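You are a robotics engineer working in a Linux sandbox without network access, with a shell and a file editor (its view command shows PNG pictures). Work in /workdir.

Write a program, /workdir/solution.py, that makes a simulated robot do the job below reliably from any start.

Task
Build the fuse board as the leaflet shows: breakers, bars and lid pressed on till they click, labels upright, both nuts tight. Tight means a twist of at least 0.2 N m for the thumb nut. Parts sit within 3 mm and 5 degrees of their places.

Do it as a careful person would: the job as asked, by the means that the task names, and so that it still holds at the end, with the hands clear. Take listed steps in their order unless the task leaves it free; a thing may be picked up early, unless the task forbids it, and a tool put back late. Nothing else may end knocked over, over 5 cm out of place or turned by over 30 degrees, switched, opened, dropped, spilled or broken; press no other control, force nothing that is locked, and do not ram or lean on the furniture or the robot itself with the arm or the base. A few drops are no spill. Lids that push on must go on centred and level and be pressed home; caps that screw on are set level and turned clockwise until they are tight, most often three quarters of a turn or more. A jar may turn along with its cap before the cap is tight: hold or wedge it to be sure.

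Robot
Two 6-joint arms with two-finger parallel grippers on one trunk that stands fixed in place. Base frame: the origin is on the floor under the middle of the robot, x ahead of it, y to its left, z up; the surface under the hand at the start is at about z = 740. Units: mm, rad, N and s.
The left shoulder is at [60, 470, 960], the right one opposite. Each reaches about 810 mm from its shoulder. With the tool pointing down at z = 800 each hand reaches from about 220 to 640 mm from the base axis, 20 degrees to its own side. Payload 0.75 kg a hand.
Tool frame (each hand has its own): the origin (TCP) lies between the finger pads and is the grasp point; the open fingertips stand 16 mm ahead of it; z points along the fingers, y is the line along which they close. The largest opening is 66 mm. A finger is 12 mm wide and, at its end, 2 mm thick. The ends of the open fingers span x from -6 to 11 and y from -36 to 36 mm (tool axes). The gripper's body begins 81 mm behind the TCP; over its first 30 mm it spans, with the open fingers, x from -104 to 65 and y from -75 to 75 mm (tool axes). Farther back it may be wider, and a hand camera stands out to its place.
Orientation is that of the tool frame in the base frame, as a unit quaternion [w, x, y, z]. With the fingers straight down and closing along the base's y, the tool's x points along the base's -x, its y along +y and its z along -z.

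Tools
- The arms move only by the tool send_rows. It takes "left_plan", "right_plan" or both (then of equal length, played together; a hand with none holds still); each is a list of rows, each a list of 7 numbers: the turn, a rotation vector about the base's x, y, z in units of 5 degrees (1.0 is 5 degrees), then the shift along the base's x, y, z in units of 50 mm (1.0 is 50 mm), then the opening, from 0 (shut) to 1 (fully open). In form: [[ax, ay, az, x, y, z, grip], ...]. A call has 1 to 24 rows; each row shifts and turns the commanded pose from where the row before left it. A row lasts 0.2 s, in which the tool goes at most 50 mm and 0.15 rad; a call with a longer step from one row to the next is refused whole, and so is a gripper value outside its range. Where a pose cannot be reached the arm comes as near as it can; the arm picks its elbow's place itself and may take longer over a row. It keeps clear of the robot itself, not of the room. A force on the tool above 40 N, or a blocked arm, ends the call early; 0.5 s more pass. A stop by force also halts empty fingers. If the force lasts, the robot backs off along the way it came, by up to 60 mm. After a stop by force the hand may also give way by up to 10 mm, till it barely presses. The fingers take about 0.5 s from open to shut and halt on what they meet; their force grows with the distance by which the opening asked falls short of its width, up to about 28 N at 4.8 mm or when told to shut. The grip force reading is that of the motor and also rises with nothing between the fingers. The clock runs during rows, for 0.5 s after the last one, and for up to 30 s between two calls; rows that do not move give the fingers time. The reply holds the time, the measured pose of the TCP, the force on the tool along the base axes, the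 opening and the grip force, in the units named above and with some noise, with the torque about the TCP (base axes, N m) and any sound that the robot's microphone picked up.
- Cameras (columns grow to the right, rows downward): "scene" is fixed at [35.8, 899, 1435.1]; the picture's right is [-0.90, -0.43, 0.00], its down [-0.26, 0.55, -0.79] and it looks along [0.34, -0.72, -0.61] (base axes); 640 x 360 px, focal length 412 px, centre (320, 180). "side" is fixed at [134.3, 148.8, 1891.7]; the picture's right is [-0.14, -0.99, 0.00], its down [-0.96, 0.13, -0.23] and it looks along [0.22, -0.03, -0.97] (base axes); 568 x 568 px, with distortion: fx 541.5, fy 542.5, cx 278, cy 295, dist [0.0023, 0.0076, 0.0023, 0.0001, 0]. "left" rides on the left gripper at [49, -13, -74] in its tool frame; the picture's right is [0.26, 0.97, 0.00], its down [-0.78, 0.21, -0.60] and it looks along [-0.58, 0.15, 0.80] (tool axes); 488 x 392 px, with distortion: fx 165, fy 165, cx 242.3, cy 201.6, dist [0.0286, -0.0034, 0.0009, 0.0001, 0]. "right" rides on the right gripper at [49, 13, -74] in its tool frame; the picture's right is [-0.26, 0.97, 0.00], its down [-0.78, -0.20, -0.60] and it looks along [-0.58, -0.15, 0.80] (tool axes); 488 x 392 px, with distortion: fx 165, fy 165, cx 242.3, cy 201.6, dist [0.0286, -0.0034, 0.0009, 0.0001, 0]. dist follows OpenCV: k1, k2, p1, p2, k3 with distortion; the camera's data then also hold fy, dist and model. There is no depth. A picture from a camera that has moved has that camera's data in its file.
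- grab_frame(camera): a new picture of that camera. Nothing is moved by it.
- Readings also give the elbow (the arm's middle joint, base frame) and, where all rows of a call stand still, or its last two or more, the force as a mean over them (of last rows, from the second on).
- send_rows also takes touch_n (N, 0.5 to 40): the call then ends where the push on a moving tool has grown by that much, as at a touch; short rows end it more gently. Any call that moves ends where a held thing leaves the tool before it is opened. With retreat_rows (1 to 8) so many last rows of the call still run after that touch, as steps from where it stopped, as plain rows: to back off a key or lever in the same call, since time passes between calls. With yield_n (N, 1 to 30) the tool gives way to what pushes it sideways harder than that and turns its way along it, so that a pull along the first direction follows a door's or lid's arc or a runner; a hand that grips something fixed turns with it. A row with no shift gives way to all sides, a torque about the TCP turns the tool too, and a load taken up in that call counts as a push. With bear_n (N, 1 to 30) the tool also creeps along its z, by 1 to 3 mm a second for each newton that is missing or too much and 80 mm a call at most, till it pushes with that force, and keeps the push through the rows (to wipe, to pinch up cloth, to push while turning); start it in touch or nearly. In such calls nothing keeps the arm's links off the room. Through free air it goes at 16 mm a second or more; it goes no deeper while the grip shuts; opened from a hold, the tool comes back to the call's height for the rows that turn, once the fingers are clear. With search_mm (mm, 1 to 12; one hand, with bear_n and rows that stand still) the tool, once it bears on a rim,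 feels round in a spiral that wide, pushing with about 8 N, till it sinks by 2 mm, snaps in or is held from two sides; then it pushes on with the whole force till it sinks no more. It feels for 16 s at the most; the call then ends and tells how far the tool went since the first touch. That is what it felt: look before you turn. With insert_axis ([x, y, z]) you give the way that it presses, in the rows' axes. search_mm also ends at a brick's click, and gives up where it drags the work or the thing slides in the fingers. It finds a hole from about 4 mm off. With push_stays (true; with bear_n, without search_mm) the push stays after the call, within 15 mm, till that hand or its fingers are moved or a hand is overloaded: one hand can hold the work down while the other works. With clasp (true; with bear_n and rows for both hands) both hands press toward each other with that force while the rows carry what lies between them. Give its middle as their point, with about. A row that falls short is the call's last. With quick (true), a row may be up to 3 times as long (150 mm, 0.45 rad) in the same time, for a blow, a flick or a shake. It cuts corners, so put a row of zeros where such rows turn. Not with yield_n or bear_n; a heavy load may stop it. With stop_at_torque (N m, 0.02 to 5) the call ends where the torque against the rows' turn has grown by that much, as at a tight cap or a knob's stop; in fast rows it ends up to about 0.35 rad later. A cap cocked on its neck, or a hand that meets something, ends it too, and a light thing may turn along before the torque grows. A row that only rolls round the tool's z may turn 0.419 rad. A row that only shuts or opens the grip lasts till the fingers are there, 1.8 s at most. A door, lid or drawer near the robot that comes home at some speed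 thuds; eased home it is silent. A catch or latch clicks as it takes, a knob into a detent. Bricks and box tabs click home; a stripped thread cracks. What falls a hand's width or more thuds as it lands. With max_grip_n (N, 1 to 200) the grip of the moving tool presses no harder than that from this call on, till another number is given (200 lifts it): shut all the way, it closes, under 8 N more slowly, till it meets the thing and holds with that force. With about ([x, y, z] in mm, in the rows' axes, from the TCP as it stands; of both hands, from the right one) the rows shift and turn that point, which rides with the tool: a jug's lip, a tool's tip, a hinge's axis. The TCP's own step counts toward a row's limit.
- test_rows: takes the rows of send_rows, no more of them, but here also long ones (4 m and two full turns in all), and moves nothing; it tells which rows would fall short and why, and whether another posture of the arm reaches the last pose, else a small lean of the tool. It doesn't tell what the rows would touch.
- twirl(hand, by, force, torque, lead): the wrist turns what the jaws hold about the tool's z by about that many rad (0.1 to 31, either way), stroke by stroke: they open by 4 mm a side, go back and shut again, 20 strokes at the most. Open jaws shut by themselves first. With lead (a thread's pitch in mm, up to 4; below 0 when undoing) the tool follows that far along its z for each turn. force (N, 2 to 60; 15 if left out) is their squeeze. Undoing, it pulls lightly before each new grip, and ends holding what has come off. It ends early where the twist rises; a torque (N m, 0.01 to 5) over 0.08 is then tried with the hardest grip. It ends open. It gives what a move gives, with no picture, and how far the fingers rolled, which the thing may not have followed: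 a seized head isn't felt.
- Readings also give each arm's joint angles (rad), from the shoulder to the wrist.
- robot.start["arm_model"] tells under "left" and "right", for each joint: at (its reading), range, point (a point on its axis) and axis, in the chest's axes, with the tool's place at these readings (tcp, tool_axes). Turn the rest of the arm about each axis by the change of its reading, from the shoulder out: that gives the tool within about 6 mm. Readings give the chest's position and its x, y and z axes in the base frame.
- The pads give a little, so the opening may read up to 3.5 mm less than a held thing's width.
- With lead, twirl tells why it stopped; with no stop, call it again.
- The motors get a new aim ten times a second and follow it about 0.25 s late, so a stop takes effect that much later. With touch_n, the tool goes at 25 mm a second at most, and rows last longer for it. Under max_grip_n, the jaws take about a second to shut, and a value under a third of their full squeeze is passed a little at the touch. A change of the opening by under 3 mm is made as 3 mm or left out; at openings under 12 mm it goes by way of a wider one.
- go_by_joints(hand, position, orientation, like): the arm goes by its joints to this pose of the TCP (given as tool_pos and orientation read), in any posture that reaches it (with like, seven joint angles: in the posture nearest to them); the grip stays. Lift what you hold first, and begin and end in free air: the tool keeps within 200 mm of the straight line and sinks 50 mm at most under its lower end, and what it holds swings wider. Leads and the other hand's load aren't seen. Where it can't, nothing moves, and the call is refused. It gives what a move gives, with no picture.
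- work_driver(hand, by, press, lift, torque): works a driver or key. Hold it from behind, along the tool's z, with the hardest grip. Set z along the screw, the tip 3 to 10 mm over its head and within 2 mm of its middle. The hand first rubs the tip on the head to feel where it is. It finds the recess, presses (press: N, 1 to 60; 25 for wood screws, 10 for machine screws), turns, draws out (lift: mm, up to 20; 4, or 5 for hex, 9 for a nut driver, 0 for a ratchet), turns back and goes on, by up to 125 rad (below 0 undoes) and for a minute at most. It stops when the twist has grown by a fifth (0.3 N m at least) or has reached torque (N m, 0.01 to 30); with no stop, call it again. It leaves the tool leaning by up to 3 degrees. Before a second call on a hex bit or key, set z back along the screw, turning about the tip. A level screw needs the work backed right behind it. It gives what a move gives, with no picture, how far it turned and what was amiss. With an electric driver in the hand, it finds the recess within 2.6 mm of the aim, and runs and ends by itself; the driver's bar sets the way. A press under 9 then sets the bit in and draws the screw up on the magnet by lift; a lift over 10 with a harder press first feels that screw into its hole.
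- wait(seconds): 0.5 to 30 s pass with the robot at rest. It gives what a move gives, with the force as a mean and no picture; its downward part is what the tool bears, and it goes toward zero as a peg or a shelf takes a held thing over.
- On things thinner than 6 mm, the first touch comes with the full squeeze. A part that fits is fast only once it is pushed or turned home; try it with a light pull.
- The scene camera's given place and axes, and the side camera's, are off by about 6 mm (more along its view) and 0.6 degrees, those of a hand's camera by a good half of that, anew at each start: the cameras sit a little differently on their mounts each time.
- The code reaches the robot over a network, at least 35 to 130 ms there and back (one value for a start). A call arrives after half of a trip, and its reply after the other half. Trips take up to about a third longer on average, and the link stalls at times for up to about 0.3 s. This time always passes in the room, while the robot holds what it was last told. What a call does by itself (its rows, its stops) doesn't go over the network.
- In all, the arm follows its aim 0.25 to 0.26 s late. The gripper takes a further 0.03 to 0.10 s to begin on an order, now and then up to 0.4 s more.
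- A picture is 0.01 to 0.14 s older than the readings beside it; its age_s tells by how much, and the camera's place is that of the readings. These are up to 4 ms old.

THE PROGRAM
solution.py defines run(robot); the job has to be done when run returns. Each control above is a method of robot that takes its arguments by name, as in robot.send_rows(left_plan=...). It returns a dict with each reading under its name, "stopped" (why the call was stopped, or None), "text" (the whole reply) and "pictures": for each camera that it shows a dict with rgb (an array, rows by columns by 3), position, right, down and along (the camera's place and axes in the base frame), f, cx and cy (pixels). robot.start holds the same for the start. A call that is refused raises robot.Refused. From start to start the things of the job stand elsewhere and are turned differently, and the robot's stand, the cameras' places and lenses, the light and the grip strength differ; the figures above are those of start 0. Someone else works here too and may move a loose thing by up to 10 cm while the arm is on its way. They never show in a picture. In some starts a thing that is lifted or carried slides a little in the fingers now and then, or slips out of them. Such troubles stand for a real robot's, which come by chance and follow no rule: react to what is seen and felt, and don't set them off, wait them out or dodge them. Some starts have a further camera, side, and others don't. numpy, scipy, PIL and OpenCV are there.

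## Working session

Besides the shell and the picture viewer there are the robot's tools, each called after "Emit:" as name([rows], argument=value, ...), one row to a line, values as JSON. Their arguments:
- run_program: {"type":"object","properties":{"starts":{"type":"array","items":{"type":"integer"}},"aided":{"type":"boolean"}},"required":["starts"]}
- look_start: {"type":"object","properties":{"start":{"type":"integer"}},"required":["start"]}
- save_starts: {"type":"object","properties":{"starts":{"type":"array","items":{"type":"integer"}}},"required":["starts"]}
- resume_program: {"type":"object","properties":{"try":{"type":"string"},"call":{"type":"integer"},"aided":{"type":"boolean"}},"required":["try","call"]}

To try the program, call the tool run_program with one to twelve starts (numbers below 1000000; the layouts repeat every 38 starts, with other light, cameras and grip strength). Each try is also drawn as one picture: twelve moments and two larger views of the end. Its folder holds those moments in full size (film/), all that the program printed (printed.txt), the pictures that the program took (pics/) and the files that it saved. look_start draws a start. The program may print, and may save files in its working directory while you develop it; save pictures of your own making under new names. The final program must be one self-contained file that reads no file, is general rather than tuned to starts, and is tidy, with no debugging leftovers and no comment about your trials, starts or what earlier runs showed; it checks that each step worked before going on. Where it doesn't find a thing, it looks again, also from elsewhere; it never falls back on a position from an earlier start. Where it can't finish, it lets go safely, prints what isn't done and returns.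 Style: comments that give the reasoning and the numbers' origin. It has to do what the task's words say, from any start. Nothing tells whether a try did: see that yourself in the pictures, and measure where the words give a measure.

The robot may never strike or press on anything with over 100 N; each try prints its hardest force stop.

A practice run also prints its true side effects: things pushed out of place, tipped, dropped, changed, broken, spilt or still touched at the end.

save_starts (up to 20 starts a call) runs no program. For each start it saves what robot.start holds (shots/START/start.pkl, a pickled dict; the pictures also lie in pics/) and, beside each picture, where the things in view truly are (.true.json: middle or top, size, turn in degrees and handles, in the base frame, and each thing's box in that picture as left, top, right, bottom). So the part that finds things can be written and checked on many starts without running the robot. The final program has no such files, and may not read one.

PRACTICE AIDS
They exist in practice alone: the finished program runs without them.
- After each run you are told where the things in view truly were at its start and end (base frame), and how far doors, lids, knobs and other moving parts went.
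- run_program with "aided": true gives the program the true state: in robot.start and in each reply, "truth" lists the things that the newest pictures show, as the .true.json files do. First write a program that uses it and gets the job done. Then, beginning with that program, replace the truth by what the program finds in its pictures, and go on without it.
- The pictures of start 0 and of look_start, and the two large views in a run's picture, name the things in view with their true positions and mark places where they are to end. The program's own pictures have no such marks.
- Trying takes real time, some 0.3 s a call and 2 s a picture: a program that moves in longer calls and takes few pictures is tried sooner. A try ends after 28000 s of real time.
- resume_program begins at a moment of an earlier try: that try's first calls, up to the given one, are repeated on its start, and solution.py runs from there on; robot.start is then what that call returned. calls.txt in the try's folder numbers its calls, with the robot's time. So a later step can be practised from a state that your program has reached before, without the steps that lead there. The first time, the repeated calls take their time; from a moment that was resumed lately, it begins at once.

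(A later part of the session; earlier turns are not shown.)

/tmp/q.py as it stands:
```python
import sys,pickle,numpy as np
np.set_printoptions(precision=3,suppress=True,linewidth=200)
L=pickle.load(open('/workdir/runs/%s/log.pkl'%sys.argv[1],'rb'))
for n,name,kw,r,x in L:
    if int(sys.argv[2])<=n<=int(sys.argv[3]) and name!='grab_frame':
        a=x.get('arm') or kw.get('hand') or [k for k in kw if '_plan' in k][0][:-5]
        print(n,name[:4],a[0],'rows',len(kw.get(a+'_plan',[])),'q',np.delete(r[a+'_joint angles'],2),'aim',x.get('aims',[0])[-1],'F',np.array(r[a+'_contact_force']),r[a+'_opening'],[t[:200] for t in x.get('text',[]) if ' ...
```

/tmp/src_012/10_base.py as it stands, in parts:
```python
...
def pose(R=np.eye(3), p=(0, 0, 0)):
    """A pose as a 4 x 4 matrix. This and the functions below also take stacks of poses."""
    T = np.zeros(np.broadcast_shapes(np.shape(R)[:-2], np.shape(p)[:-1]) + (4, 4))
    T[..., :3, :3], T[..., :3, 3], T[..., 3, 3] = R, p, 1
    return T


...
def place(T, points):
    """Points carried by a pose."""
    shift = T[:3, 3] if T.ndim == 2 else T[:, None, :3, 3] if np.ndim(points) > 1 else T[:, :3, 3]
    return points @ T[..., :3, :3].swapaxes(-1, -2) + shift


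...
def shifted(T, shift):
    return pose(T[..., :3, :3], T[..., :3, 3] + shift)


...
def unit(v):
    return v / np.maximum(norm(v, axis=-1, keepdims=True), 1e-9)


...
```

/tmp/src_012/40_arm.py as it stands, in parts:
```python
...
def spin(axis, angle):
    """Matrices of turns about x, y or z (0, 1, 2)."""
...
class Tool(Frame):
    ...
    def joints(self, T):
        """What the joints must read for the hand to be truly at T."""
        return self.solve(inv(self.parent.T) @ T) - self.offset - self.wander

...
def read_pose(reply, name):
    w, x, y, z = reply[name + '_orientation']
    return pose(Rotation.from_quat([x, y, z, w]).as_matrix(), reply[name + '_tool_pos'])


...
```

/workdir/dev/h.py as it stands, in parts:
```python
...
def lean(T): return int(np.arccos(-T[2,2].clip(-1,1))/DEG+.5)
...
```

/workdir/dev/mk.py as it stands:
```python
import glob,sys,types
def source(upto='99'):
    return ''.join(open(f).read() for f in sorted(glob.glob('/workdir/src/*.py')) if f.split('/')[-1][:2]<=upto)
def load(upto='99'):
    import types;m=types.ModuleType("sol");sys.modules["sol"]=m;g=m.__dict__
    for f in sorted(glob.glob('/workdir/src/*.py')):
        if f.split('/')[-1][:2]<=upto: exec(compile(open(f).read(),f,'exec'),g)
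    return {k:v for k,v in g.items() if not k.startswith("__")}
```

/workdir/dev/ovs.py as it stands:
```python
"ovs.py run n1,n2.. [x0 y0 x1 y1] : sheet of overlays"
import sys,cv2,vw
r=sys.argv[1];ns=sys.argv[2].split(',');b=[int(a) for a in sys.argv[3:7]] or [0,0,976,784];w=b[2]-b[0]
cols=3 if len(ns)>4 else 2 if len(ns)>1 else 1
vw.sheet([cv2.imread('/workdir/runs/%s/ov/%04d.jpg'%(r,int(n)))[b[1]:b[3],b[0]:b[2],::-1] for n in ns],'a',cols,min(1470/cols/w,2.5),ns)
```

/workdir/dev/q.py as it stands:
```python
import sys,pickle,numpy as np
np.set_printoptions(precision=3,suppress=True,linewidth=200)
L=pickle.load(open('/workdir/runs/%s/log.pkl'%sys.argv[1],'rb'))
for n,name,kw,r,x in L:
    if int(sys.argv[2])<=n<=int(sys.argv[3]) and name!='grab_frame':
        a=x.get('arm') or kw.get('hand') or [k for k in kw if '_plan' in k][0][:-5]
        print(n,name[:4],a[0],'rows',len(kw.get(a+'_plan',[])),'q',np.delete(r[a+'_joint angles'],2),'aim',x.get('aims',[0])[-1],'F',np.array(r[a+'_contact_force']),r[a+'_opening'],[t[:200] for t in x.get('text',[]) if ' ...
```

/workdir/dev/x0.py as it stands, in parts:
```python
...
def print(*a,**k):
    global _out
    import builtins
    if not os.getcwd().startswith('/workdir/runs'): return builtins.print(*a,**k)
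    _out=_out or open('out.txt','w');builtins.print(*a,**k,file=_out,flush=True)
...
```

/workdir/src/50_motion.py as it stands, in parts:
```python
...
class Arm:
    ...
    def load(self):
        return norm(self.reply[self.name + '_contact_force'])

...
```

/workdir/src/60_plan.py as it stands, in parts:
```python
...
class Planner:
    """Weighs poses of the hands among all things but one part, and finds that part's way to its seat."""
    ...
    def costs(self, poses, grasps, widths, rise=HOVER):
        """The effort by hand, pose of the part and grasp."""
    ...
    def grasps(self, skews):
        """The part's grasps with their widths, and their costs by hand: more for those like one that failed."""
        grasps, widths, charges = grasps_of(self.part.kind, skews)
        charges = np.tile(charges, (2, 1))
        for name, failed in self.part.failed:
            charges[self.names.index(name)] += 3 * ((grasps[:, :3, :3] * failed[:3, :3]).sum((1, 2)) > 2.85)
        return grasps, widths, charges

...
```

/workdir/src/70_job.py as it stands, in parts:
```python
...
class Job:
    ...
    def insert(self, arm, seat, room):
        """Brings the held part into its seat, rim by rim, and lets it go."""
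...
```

```bash
cd /workdir; ./py dev/q.py 013_start1 779 800 | cut -c1-220; ./py - <<'E'
import pickle,numpy as np
for run,ns in(('013_start1',range(779,801)),('013_start3',range(709,729))):
  for n,name,kw,r,x in pickle.load(open('/workdir/runs/%s/log.pkl'%run,'rb')):
    if n in ns and 't' in r: print(n,r['t'],r['left_tool_pos'],r['left_wrist_torque'],r['left_contact_force'],r['left_opening'],r['left_grasp_force'],r['left_joint angles'][-1],len(kw.get('left_plan',[])))
E
./py dev/ovs.py 013_start1 754,778,796,803
```

```text
779 send l rows 5 q [0.454 0.754 1.183 0.08  1.194 1.358] aim [0.454 0.749 1.186 0.083 1.191 1.355] F [ 2.3 -0.7  4. ] 36.5 []
780 send l rows 2 q [0.454 0.754 1.185 0.08  1.194 1.356] aim [0.454 0.749 1.186 0.083 1.191 1.355] F [ 5.2 -3.1  9.5] 24.6 []
781 send l rows 24 q [ 0.564  0.744  1.208 -0.197  1.166 -1.621] aim 0 F [15.9 -9.5 -2.2] 24.6 []
782 send l rows 8 q [ 0.543  0.668  1.351 -0.145  1.    -2.564] aim [ 0.539  0.622  1.358 -0.147  0.993 -2.566] F [ 13.5 -10.3  -2.8] 24.6 []
783 send l rows 1 q [ 0.543  0.668  1.351 -0.145  1.    -2.566] aim [ 0.543  0.639  1.348 -0.145  0.999 -2.562] F [-0.9 -0.1 -4.1] 24.6 []
784 send l rows 2 q [ 0.543  0.668  1.351 -0.145  1.    -2.567] aim [ 0.543  0.639  1.348 -0.145  0.999 -2.562] F [-1.1  0.  -1.3] 35.5 []
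785 send l rows 24 q [0.476 0.841 1.025 0.014 1.358 0.51 ] aim 0 F [17.  -8.6 -3. ] 35.5 []
786 send l rows 7 q [0.452 0.757 1.185 0.079 1.19  1.351] aim [0.451 0.706 1.189 0.082 1.187 1.363] F [16.  -7.7 -3.2] 35.5 []
787 send l rows 2 q [0.452 0.752 1.192 0.079 1.183 1.36 ] aim [0.451 0.706 1.189 0.082 1.187 1.363] F [16.4 -7.8  0.2] 24.3 []
788 send l rows 24 q [ 0.552  0.749  1.204 -0.206  1.166 -1.637] aim 0 F [17.9 -7.  -0.1] 23.4 []
789 send l rows 8 q [ 0.532  0.679  1.323 -0.178  1.028 -2.403] aim [ 0.539  0.623  1.358 -0.147  0.992 -2.566] F [-8.1  5.7 -0.9] 0.0 []
790 send l rows 2 q [ 0.532  0.679  1.323 -0.182  1.025 -2.403] aim [ 0.533  0.679  1.322 -0.179  1.031 -2.404] F [ 4.1 -1.8  1.1] 35.8 []
791 send l rows 4 q [ 0.532  0.63   1.269 -0.171  1.101 -2.409] aim [ 0.531  0.59   1.284 -0.174  1.095 -2.412] F [ 0.3 -0.7 -5.1] 35.8 []
792 send l rows 2 q [ 0.532  0.62   1.246 -0.168  1.108 -2.41 ] aim [ 0.53   0.582  1.258 -0.168  1.106 -2.41 ] F [ 0.3 -0.4 -7. ] 35.8 []
793 go_b l rows 0 q [ 0.532  0.62   1.253 -0.166  1.108 -2.41 ] aim 0 F [10.5 -7.  -0.6] 35.8 []
794 send l rows 24 q [0.476 0.67  1.213 0.003 1.189 0.412] aim 0 F [-4.   1.3  1.2] 35.8 []
795 send l rows 11 q [0.456 0.702 1.199 0.077 1.21  1.539] aim [0.452 0.696 1.197 0.081 1.208 1.542] F [ 1.9 -1.5  4.4] 35.8 []
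797 send l rows 4 q [0.45  0.724 1.203 0.086 1.18  1.539] aim [0.45  0.733 1.216 0.086 1.151 1.535] F [ 1.9 -0.5 19.7] 37.4 []
798 send l rows 2 q [0.449 0.73  1.211 0.093 1.154 1.534] aim [0.45  0.733 1.216 0.086 1.151 1.535] F [-1.2 -0.2  7.4] 0.0 []
799 send l rows 2 q [0.447 0.73  1.21  0.091 1.147 1.541] aim [0.45  0.733 1.216 0.086 1.151 1.535] F [ 4.  -1.4  8. ] 35.2 []
800 send l rows 4 q [0.447 0.7   1.173 0.086 1.218 1.548] aim [0.45  0.646 1.166 0.084 1.218 1.559] F [ 0.1 -0.1 -6.7] 35.8 []
779 1464.8 [530.7, 224.1, 831.0] [0.24, 0.22, 0.01] [2.3, -0.7, 4.0] 36.5 0.1 1.358 5
780 1466.0 [530.7, 224.2, 830.7] [0.17, 0.44, 0.01] [5.2, -3.1, 9.5] 24.6 33.0 1.356 2
781 1474.1 [528.4, 216.8, 832.3] [0.07, 0.25, 0.49] [15.9, -9.5, -2.2] 24.6 32.7 -1.621 24
782 1476.3 [524.6, 217.7, 832.0] [0.25, 0.22, 0.12] [13.5, -10.3, -2.8] 24.6 33.4 -2.564 8
783 1477.0 [524.6, 217.7, 832.0] [0.03, -0.24, -0.03] [-0.9, -0.1, -4.1] 24.6 33.4 -2.566 1
784 1478.2 [524.6, 217.7, 832.2] [0.01, -0.12, -0.03] [-1.1, 0.0, -1.3] 35.5 0.0 -2.567 2
785 1483.6 [533.1, 222.9, 828.9] [0.16, 0.2, -0.04] [17.0, -8.6, -3.0] 35.5 0.0 0.51 24
786 1485.5 [531.2, 224.9, 828.9] [0.13, 0.22, -0.06] [16.0, -7.7, -3.2] 35.5 0.0 1.351 7
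787 1486.7 [531.1, 225.1, 829.4] [0.3, 0.37, -0.13] [16.4, -7.8, 0.2] 24.3 33.1 1.36 2
788 1495.2 [532.6, 223.0, 831.1] [0.17, 0.14, 0.27] [17.9, -7.0, -0.1] 23.4 32.6 -1.637 24
789 1497.2 [532.6, 226.3, 834.7] [-0.23, -0.15, -0.06] [-8.1, 5.7, -0.9] 0.0 25.7 -2.403 8
790 1498.4 [533.2, 226.5, 834.9] [0.19, 0.2, -0.01] [4.1, -1.8, 1.1] 35.8 0.1 -2.403 2
791 1499.7 [538.4, 223.0, 875.2] [-0.12, -0.25, -0.03] [0.3, -0.7, -5.1] 35.8 0.1 -2.409 4
792 1500.8 [543.3, 219.3, 888.1] [-0.08, -0.23, -0.05] [0.3, -0.4, -7.0] 35.8 0.1 -2.41 2
793 1501.6 [541.7, 220.9, 885.7] [0.2, 0.21, 0.04] [10.5, -7.0, -0.6] 35.8 0.1 -2.41 0
794 1507.0 [532.8, 224.8, 866.5] [0.13, 0.11, -0.03] [-4.0, 1.3, 1.2] 35.8 0.1 0.412 24
795 1509.7 [529.5, 224.4, 854.9] [0.18, 0.19, -0.09] [1.9, -1.5, 4.4] 35.8 0.2 1.539 11
797 1512.4 [531.7, 224.1, 841.8] [0.3, 0.84, -0.07] [1.9, -0.5, 19.7] 37.4 4.4 1.539 4
798 1513.5 [533.7, 223.5, 837.0] [-0.07, 0.25, 0.03] [-1.2, -0.2, 7.4] 0.0 23.9 1.534 2
799 1514.7 [535.8, 223.9, 836.9] [-0.22, 0.01, 0.1] [4.0, -1.4, 8.0] 35.2 0.0 1.541 2
800 1516.0 [535.8, 223.8, 862.7] [-0.06, -0.26, -0.01] [0.1, -0.1, -6.7] 35.8 0.0 1.548 4
709 1433.6 [527.0, 226.0, 830.5] [-0.07, -0.1, 0.03] [1.8, -0.7, 0.8] 25.0 33.5 -2.576 1
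710 1434.7 [527.2, 226.1, 830.7] [-0.18, -0.17, -0.01] [-2.6, 1.8, -2.0] 35.9 0.0 -2.576 2
711 1436.1 [526.3, 226.4, 858.7] [-0.13, -0.31, 0.01] [-0.8, 0.1, -5.7] 35.9 0.1 -2.583 4
712 1441.5 [532.8, 229.1, 859.8] [-0.1, -0.26, 0.01] [-15.4, 7.5, -0.9] 35.9 0.1 0.211 24
713 1444.5 [534.7, 230.1, 856.7] [0.22, 0.27, -0.1] [1.4, -0.7, 3.8] 35.9 0.0 1.452 12
715 1446.4 [534.7, 229.2, 832.5] [0.11, 0.32, 0.02] [3.0, -1.0, 4.0] 35.9 0.0 1.447 5
716 1447.6 [534.1, 229.8, 832.0] [0.12, 0.0, 0.03] [-1.4, 1.9, 7.3] 24.8 32.9 1.445 2
717 1450.7 [536.8, 226.8, 832.1] [0.09, 0.39, -0.19] [15.2, -6.3, 5.3] 24.4 32.9 0.726 24
718 1452.3 [536.9, 226.7, 831.3] [0.09, 0.33, -0.02] [10.2, -4.9, 1.2] 36.3 0.0 0.728 2
719 1453.7 [540.3, 224.6, 872.3] [-0.2, -0.26, 0.01] [-0.8, 0.1, -5.8] 36.3 0.0 0.747 4
720 1454.6 [542.9, 223.2, 885.8] [-0.14, -0.23, 0.02] [-0.4, 0.7, -7.3] 36.3 0.1 0.763 2
721 1455.4 [542.1, 223.9, 884.2] [0.18, 0.27, 0.0] [14.8, -7.0, 1.8] 36.3 0.1 0.754 0
722 1457.6 [530.2, 229.9, 851.0] [0.13, 0.27, -0.03] [9.6, -4.3, 1.6] 36.3 0.1 1.457 8
724 1459.4 [533.2, 229.4, 832.6] [0.16, 0.26, -0.03] [2.8, -1.8, 3.9] 36.3 0.0 1.445 4
725 1460.5 [533.5, 229.3, 832.3] [0.12, 0.46, -0.06] [4.8, -2.8, 9.1] 24.8 33.6 1.445 2
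726 1462.1 [534.9, 229.2, 832.1] [0.12, 0.35, -0.26] [13.8, -6.8, 6.3] 24.6 32.9 1.215 24
727 1463.7 [535.1, 229.2, 831.4] [0.11, 0.29, -0.03] [9.1, -4.3, 0.3] 36.3 0.1 1.218 2
728 1465.1 [539.0, 228.1, 872.8] [-0.18, -0.26, 0.0] [-1.3, 0.2, -6.7] 36.3 0.0 1.239 4[ WARN:0@0.019] global loadsave.cpp:275 findDecoder imread_('/workdir/runs/013_start1/ov/0803.jpg'): can't open/read file: check file path/integrity
Traceback (most recent call last):
  File "/workdir/dev/ovs.py", line 5, in <module>
    vw.sheet([cv2.imread('/workdir/runs/%s/ov/%04d.jpg'%(r,int(n)))[b[1]:b[3],b[0]:b[2],::-1] for n in ns],'a',cols,min(1470/cols/w,2.5),ns)
              ~~~~~~~~~~~~~~~~~~~~~~~~~~~~~~~~~~~~~~~~~~~~~~~~~~~~~^^^^^^^^^^^^^^^^^^^^^^^^^^
TypeError: 'NoneType' object is not subscriptable
```

View /workdir/v/a.png

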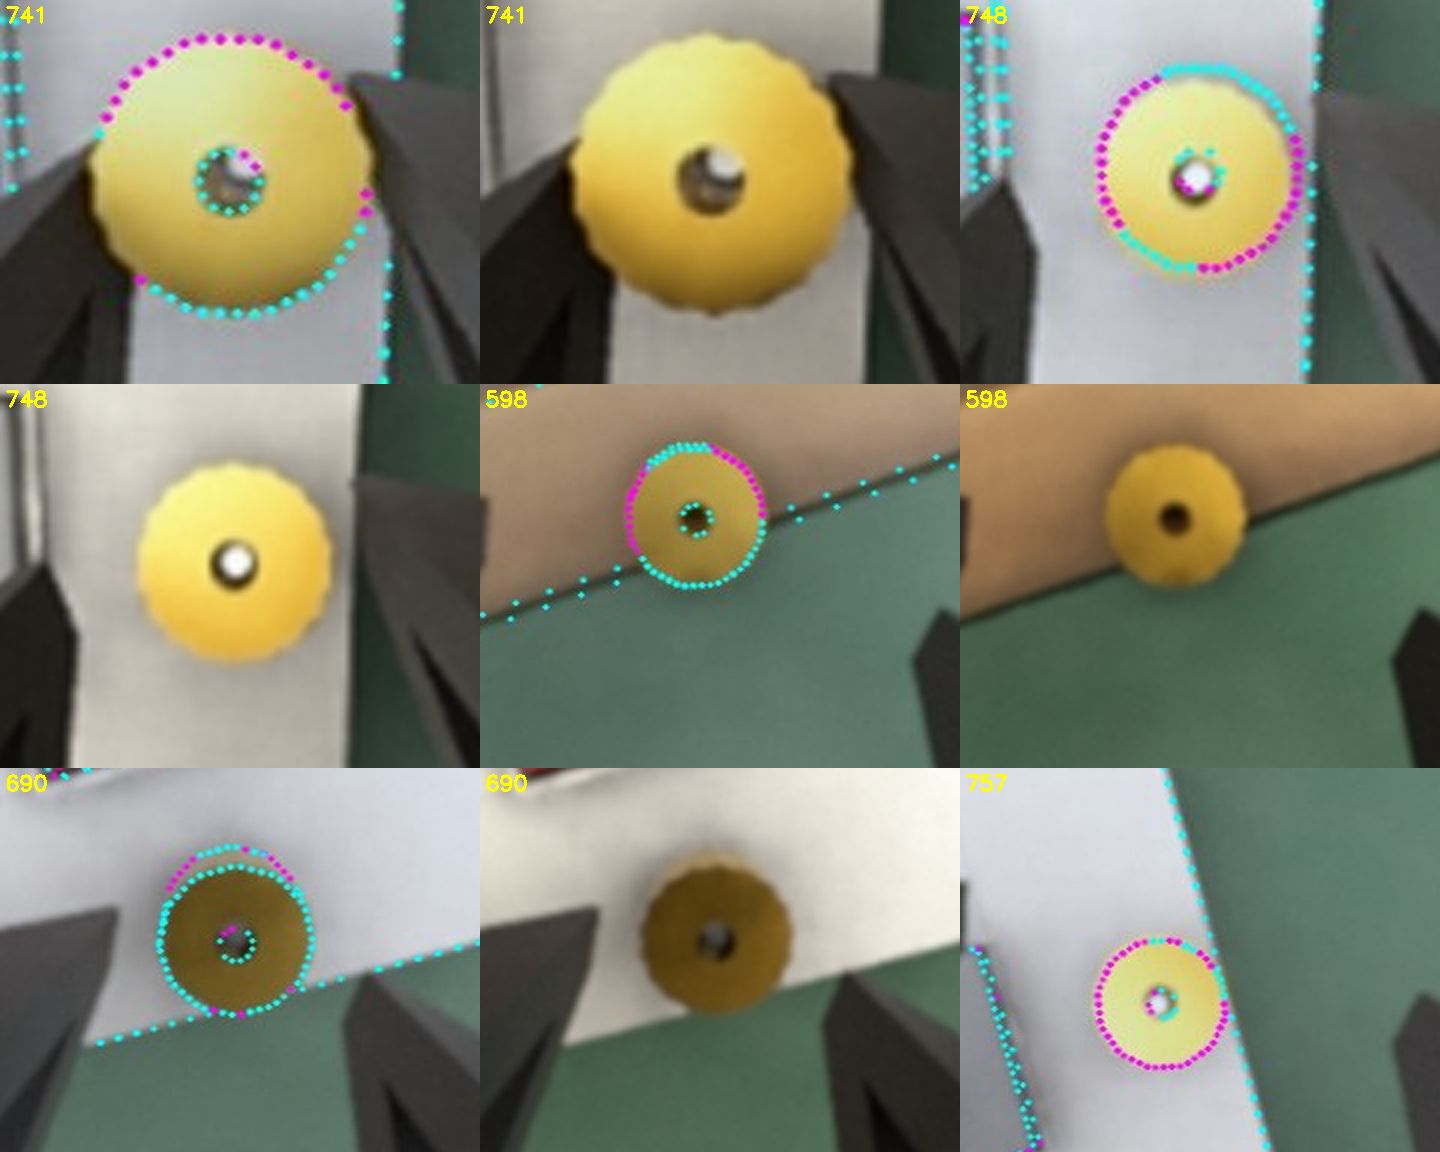

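```bash
cd /workdir; cat > /tmp/d4.py <<'E'
import sys,pickle;sys.path[:0]=['/workdir/dev']
import mk;globals().update(mk.load())
np.set_printoptions(precision=2,suppress=True,linewidth=200)
for run in sys.argv[1:]:
  t=0;print(run)
  for n,name,kw,r,x in pickle.load(open('/workdir/runs/%s/log.pkl'%run,'rb')):
    if 'stop_at_torque' in kw:
        a='left' if 'left_plan' in kw else 'right';T=read_pose(r,a)
        print(n,a[0],'dt %.1f'%(r['t']-t),len(kw[a+'_plan']),'M6 %.2f'%-(np.array(r[a+'_wrist_torque'])@T[:3,2]),r[a+'_contact_force'],r[a+'_opening'],'q6',r[a+'_joint angles'][-1],[s[:60] for s in x['text'] if 'stopped' in s or 'heard' in s])
    t=r.get('t',t)
E
./py /tmp/d4.py 013_start1 013_start3 013_start19; ./py dev/ovs.py 013_start1 778,796
```

```text
013_start1
709 l dt 5.4 24 M6 0.05 [14.6, -8.7, -2.1] 24.3 q6 -1.642 []
710 l dt 2.2 8 M6 0.04 [16.0, -9.0, -3.0] 24.3 q6 -2.557 []
716 l dt 7.7 24 M6 0.05 [14.6, -8.6, -0.5] 24.3 q6 -1.641 []
717 l dt 2.2 8 M6 -0.00 [13.2, -10.6, -0.9] 24.3 q6 -2.566 []
723 l dt 6.6 24 M6 0.07 [15.7, -9.9, 0.4] 24.6 q6 -1.644 []
724 l dt 2.1 8 M6 -0.02 [6.7, -5.9, 0.5] 24.6 q6 -2.573 []
733 l dt 5.3 24 M6 0.07 [15.3, -10.1, -1.5] 24.6 q6 -1.649 []
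734 l dt 2.2 8 M6 -0.02 [12.7, -9.9, -2.0] 24.6 q6 -2.567 []
740 l dt 7.1 24 M6 0.11 [12.1, -9.6, -1.3] 25.0 q6 -1.649 []
741 l dt 2.2 8 M6 -0.02 [12.2, -9.3, 0.7] 25.0 q6 -2.571 []
747 l dt 6.9 24 M6 0.09 [12.6, -9.1, 0.6] 25.0 q6 -1.649 []
748 l dt 2.2 8 M6 -0.01 [9.4, -8.4, 0.1] 25.0 q6 -2.569 []
757 l dt 5.3 24 M6 0.05 [13.9, -9.7, -0.3] 24.6 q6 -1.648 []
758 l dt 2.2 8 M6 -0.00 [11.6, -9.7, -0.3] 24.3 q6 -2.571 []
764 l dt 7.3 24 M6 0.10 [14.2, -10.3, -0.1] 24.3 q6 -1.649 []
765 l dt 2.2 8 M6 -0.02 [12.0, -9.2, 1.0] 24.3 q6 -2.574 []
771 l dt 7.4 24 M6 0.08 [13.4, -9.4, -0.1] 24.3 q6 -1.644 []
772 l dt 2.1 8 M6 -0.02 [6.8, -5.4, -0.7] 24.3 q6 -2.567 []
781 l dt 8.1 24 M6 0.44 [15.9, -9.5, -2.2] 24.6 q6 -1.621 []
782 l dt 2.2 8 M6 0.07 [13.5, -10.3, -2.8] 24.6 q6 -2.564 []
788 l dt 8.5 24 M6 0.22 [17.9, -7.0, -0.1] 23.4 q6 -1.637 []
789 l dt 2.0 8 M6 -0.01 [-8.1, 5.7, -0.9] 0.0 q6 -2.403 ['stopped in row 6 (left hand): the held thing left the tool; ']
013_start3
645 l dt 5.4 24 M6 0.04 [15.8, -10.6, -0.4] 25.0 q6 -1.534 []
646 l dt 2.4 9 M6 0.02 [12.6, -8.7, -0.8] 25.0 q6 -2.585 []
652 l dt 7.0 24 M6 0.00 [16.1, -10.4, 0.2] 25.0 q6 -1.527 []
653 l dt 2.4 9 M6 -0.01 [13.8, -8.9, -0.6] 25.0 q6 -2.581 []
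659 l dt 7.4 24 M6 0.06 [14.3, -9.9, 0.1] 25.0 q6 -1.525 []
660 l dt 2.3 9 M6 -0.02 [11.9, -8.9, -0.5] 25.0 q6 -2.58 []
669 l dt 5.5 24 M6 0.08 [16.5, -10.1, -0.6] 25.0 q6 -1.534 []
670 l dt 2.4 9 M6 -0.01 [12.9, -10.5, -1.5] 25.0 q6 -2.58 []
676 l dt 6.6 24 M6 0.02 [17.3, -11.7, -0.7] 25.0 q6 -1.527 []
677 l dt 2.3 9 M6 -0.03 [10.8, -9.3, 0.2] 25.0 q6 -2.587 []
683 l dt 7.4 24 M6 0.10 [15.1, -9.7, -0.7] 25.0 q6 -1.527 []
684 l dt 2.4 9 M6 -0.01 [13.0, -8.6, 0.6] 25.0 q6 -2.581 []
693 l dt 5.4 24 M6 0.03 [16.0, -10.4, -0.3] 25.0 q6 -1.531 []
694 l dt 2.3 9 M6 0.05 [12.0, -8.6, -0.3] 25.0 q6 -2.571 []
700 l dt 7.4 24 M6 0.05 [15.5, -11.1, -0.4] 25.0 q6 -1.527 []
701 l dt 2.4 9 M6 0.04 [13.3, -10.5, -0.5] 25.0 q6 -2.58 []
707 l dt 7.0 24 M6 0.04 [16.4, -10.6, -1.1] 25.0 q6 -1.529 []
708 l dt 2.4 9 M6 0.04 [13.6, -10.5, 0.4] 25.0 q6 -2.576 []
717 l dt 3.1 24 M6 -0.18 [15.2, -6.3, 5.3] 24.4 q6 0.726 ['stopped in row 7 (left hand): the torque grew by the amount ']
726 l dt 1.6 24 M6 -0.23 [13.8, -6.8, 6.3] 24.6 q6 1.215 ['stopped in row 3 (left hand): the torque grew by the amount ']
013_start19
937 l dt 5.4 24 M6 0.01 [17.4, -7.4, 8.9] 24.5 q6 -0.262 []
938 l dt 2.3 9 M6 0.04 [20.4, -7.9, -0.7] 24.5 q6 -1.271 []
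944 l dt 5.4 24 M6 0.06 [-6.4, 4.1, 1.9] 24.5 q6 -0.258 []
945 l dt 2.4 9 M6 0.07 [16.3, -6.2, -0.5] 24.5 q6 -1.272 []
951 l dt 5.4 24 M6 0.02 [14.8, -6.1, 8.5] 24.3 q6 -0.257 []
952 l dt 2.5 9 M6 0.08 [21.2, -9.3, 0.2] 24.3 q6 -1.274 []
961 l dt 6.2 24 M6 0.05 [12.3, -5.9, 5.5] 24.3 q6 -0.26 []
962 l dt 2.4 9 M6 0.03 [14.9, -7.2, -5.1] 24.3 q6 -1.272 []
968 l dt 5.4 24 M6 0.02 [2.8, -1.3, 6.1] 24.3 q6 -0.26 []
969 l dt 2.4 9 M6 0.06 [15.4, -6.1, 0.1] 24.3 q6 -1.272 []
975 l dt 5.4 24 M6 0.05 [-0.6, 1.9, 3.3] 24.3 q6 -0.253 []
```

View /workdir/v/a.png

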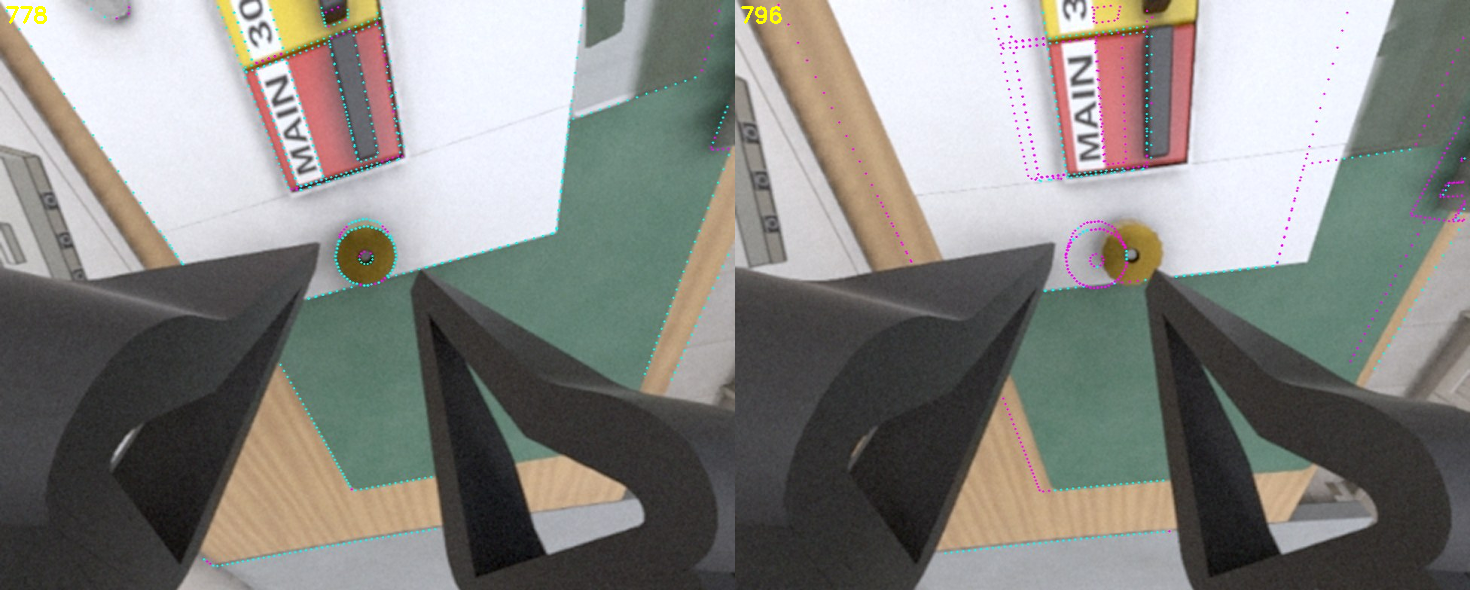

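```bash
cd /workdir; cat > /tmp/d5.py <<'E'
import sys,pickle;sys.path.insert(0,'/workdir/dev')
from h import *
import h
np.set_printoptions(precision=2,suppress=True,linewidth=220)
J=pickle.load(open('/workdir/runs/013_start19/st/123.pkl','rb'));S=J.scene;print(S.base.T[:3,3]);tool=S.hands['left'].tool;print(tool.offset/DEG)
pt=np.array([SOCKET_X,-48,4+34.]);sh=place(S.base.T,tool.shoulder);d=unit((pt-sh)*(1,1,0));print(norm((pt-sh)[:2]))
for L in range(20,80,5):
    z=d*np.sin(L*DEG)-Z*np.cos(L*DEG);y=np.cross(Z,d);R=np.c_[np.cross(y,z),y,z]
    print(L,[tool.joints(pose(R2,pt-R2@FINGERTIP))[[1,2,4,5]] for R2 in (R,R@spin(2,np.pi))])
J=pickle.load(open('/workdir/runs/013_start1/st/549.pkl','rb'));S=J.scene
p=[p for p in S.loose if p.kind=='comb'][0];P=Planner(S,p);seat=[s for k,s in SEATS if k=='comb'][0];g,w,c=P.grasps(())
for loose in (3,4,5,6):
    se=P.costs(shifted(seat,Z*loose)[None],g,w,42).min(1)[0]
    print(loose,[(place(g[i],PADS).round(1).tolist(),lean(g[i]),round(float(se[i]),1)) for i in np.argsort(se)[:40:3] if np.isfinite(se[i])])
E
./py /tmp/d5.py; grep -A1 "pick comb" runs/013*/out.txt | cut -c1-170
```

```text
[-575.84  -99.98 -748.95]
[ 0.58 -0.03  0.43 -3.37  0.97 -1.21]
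712.1747932704832
20 [array([1.33, 0.19, 1.25, 0.02]), array([ 1.33,  0.19,  1.25, -3.12])]
25 [array([1.34, 0.19, 1.15, 0.02]), array([ 1.34,  0.19,  1.15, -3.12])]
30 [array([1.35, 0.19, 1.05, 0.02]), array([1.25, 0.41, 0.94, 3.16])]
35 [array([1.15, 0.64, 0.72, 0.02]), array([1.12, 0.7 , 0.69, 3.16])]
40 [array([1.07, 0.82, 0.52, 0.02]), array([1.06, 0.86, 0.5 , 3.16])]
45 [array([1.03, 0.96, 0.35, 0.02]), array([1.02, 0.99, 0.32, 3.16])]
50 [array([1.01, 1.06, 0.18, 0.01]), array([1.  , 1.08, 0.16, 3.16])]
55 [array([ 1.  ,  1.14,  0.03, -0.02]), array([1.  , 1.15, 0.01, 3.09])]
60 [array([ 1.  ,  1.2 ,  0.09, -3.1 ]), array([1.  , 1.21, 0.11, 0.04])]
65 [array([ 1.01,  1.24,  0.23, -3.11]), array([1.02, 1.25, 0.25, 0.03])]
70 [array([ 1.03,  1.27,  0.37, -3.11]), array([1.04, 1.27, 0.38, 0.03])]
75 [array([ 1.06,  1.28,  0.5 , -3.11]), array([1.07, 1.28, 0.51, 0.03])]
3 []
4 [([13.0, 9.0, 25.2], 0, 3.5)]
5 [([0.0, 75.5, 24.0], 0, 0.4), ([13.0, 9.0, 25.2], 15, 1.4), ([13.0, 9.0, 25.2], 15, 2.0), ([13.0, -9.0, 25.2], 0, 3.6), ([13.0, 9.0, 25.2], 8, 7.8), ([0.0, -75.5, 24.0], 8, 8.6)]
6 [([0.0, 75.5, 24.0], 8, 0.3), ([0.0, 75.5, 24.0], 15, 0.4), ([0.0, -75.5, 24.0], 15, 0.5), ([0.0, -75.5, 24.0], 8, 1.0), ([13.0, -9.0, 25.2], 15, 1.4), ([13.0, 9.0, 25.2], 23, 1.6), ([13.0, -9.0, 25.2], 8, 1.7), ([13.0, 9.0, 25.2], 15, 2.0), ([13.0, 9.0, 25.2], 30, 3.2), ([0.0, -75.5, 24.0], 23, 3.6), ([13.0, 9.0, 25.2], 45, 4.7), ([13.0, -9.0, 25.2], 0, 7.6), ([0.0, -75.5, 24.0], 15, 8.2)]
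runs/013_start19/out.txt: 718  pick comb left cost 16 at [-139.1   10.3   12.2] tilt 0 w 10 pad [  0.  -75.5  24. ] lean 15 > 15 to [-51.6   1.7  31.9] True
runs/013_start19/out.txt- 721    look l fixed 0.69 hand [ 0.2 -0.8  0.2] comb 341/455 moved [ 0.3  0.3 -0. ][-0.  -0.   0.1] 
--
runs/013_start19/out.txt: 748  pick comb left cost 30 at [-41.5   1.9  43. ] tilt 2 w 10 pad [  0.  -75.5  24. ] lean 30 > 30 to [-51.4   1.6  31.9] True
runs/013_start19/out.txt- 750    look l fixed 0.77 hand [ 0.3 -1.3  1.1] comb 195/420 moved [-0.7 -0.5  0. ][ 0.  -0.  -0.7] 
--
runs/013_start3/out.txt: 485  pick comb left cost 19 at [-139.2   10.6   12.4] tilt 0 w 10 pad [ 0.  75.5 24. ] lean 8 > 7 to [-51.4   1.8  31.8] True
runs/013_start3/out.txt- 488    look l fixed 0.74 hand [ 0.7  1.2 -0.1] comb 309/456 moved [-0.1 -0.1 -0. ][-0.   0.  -0.2] 
```

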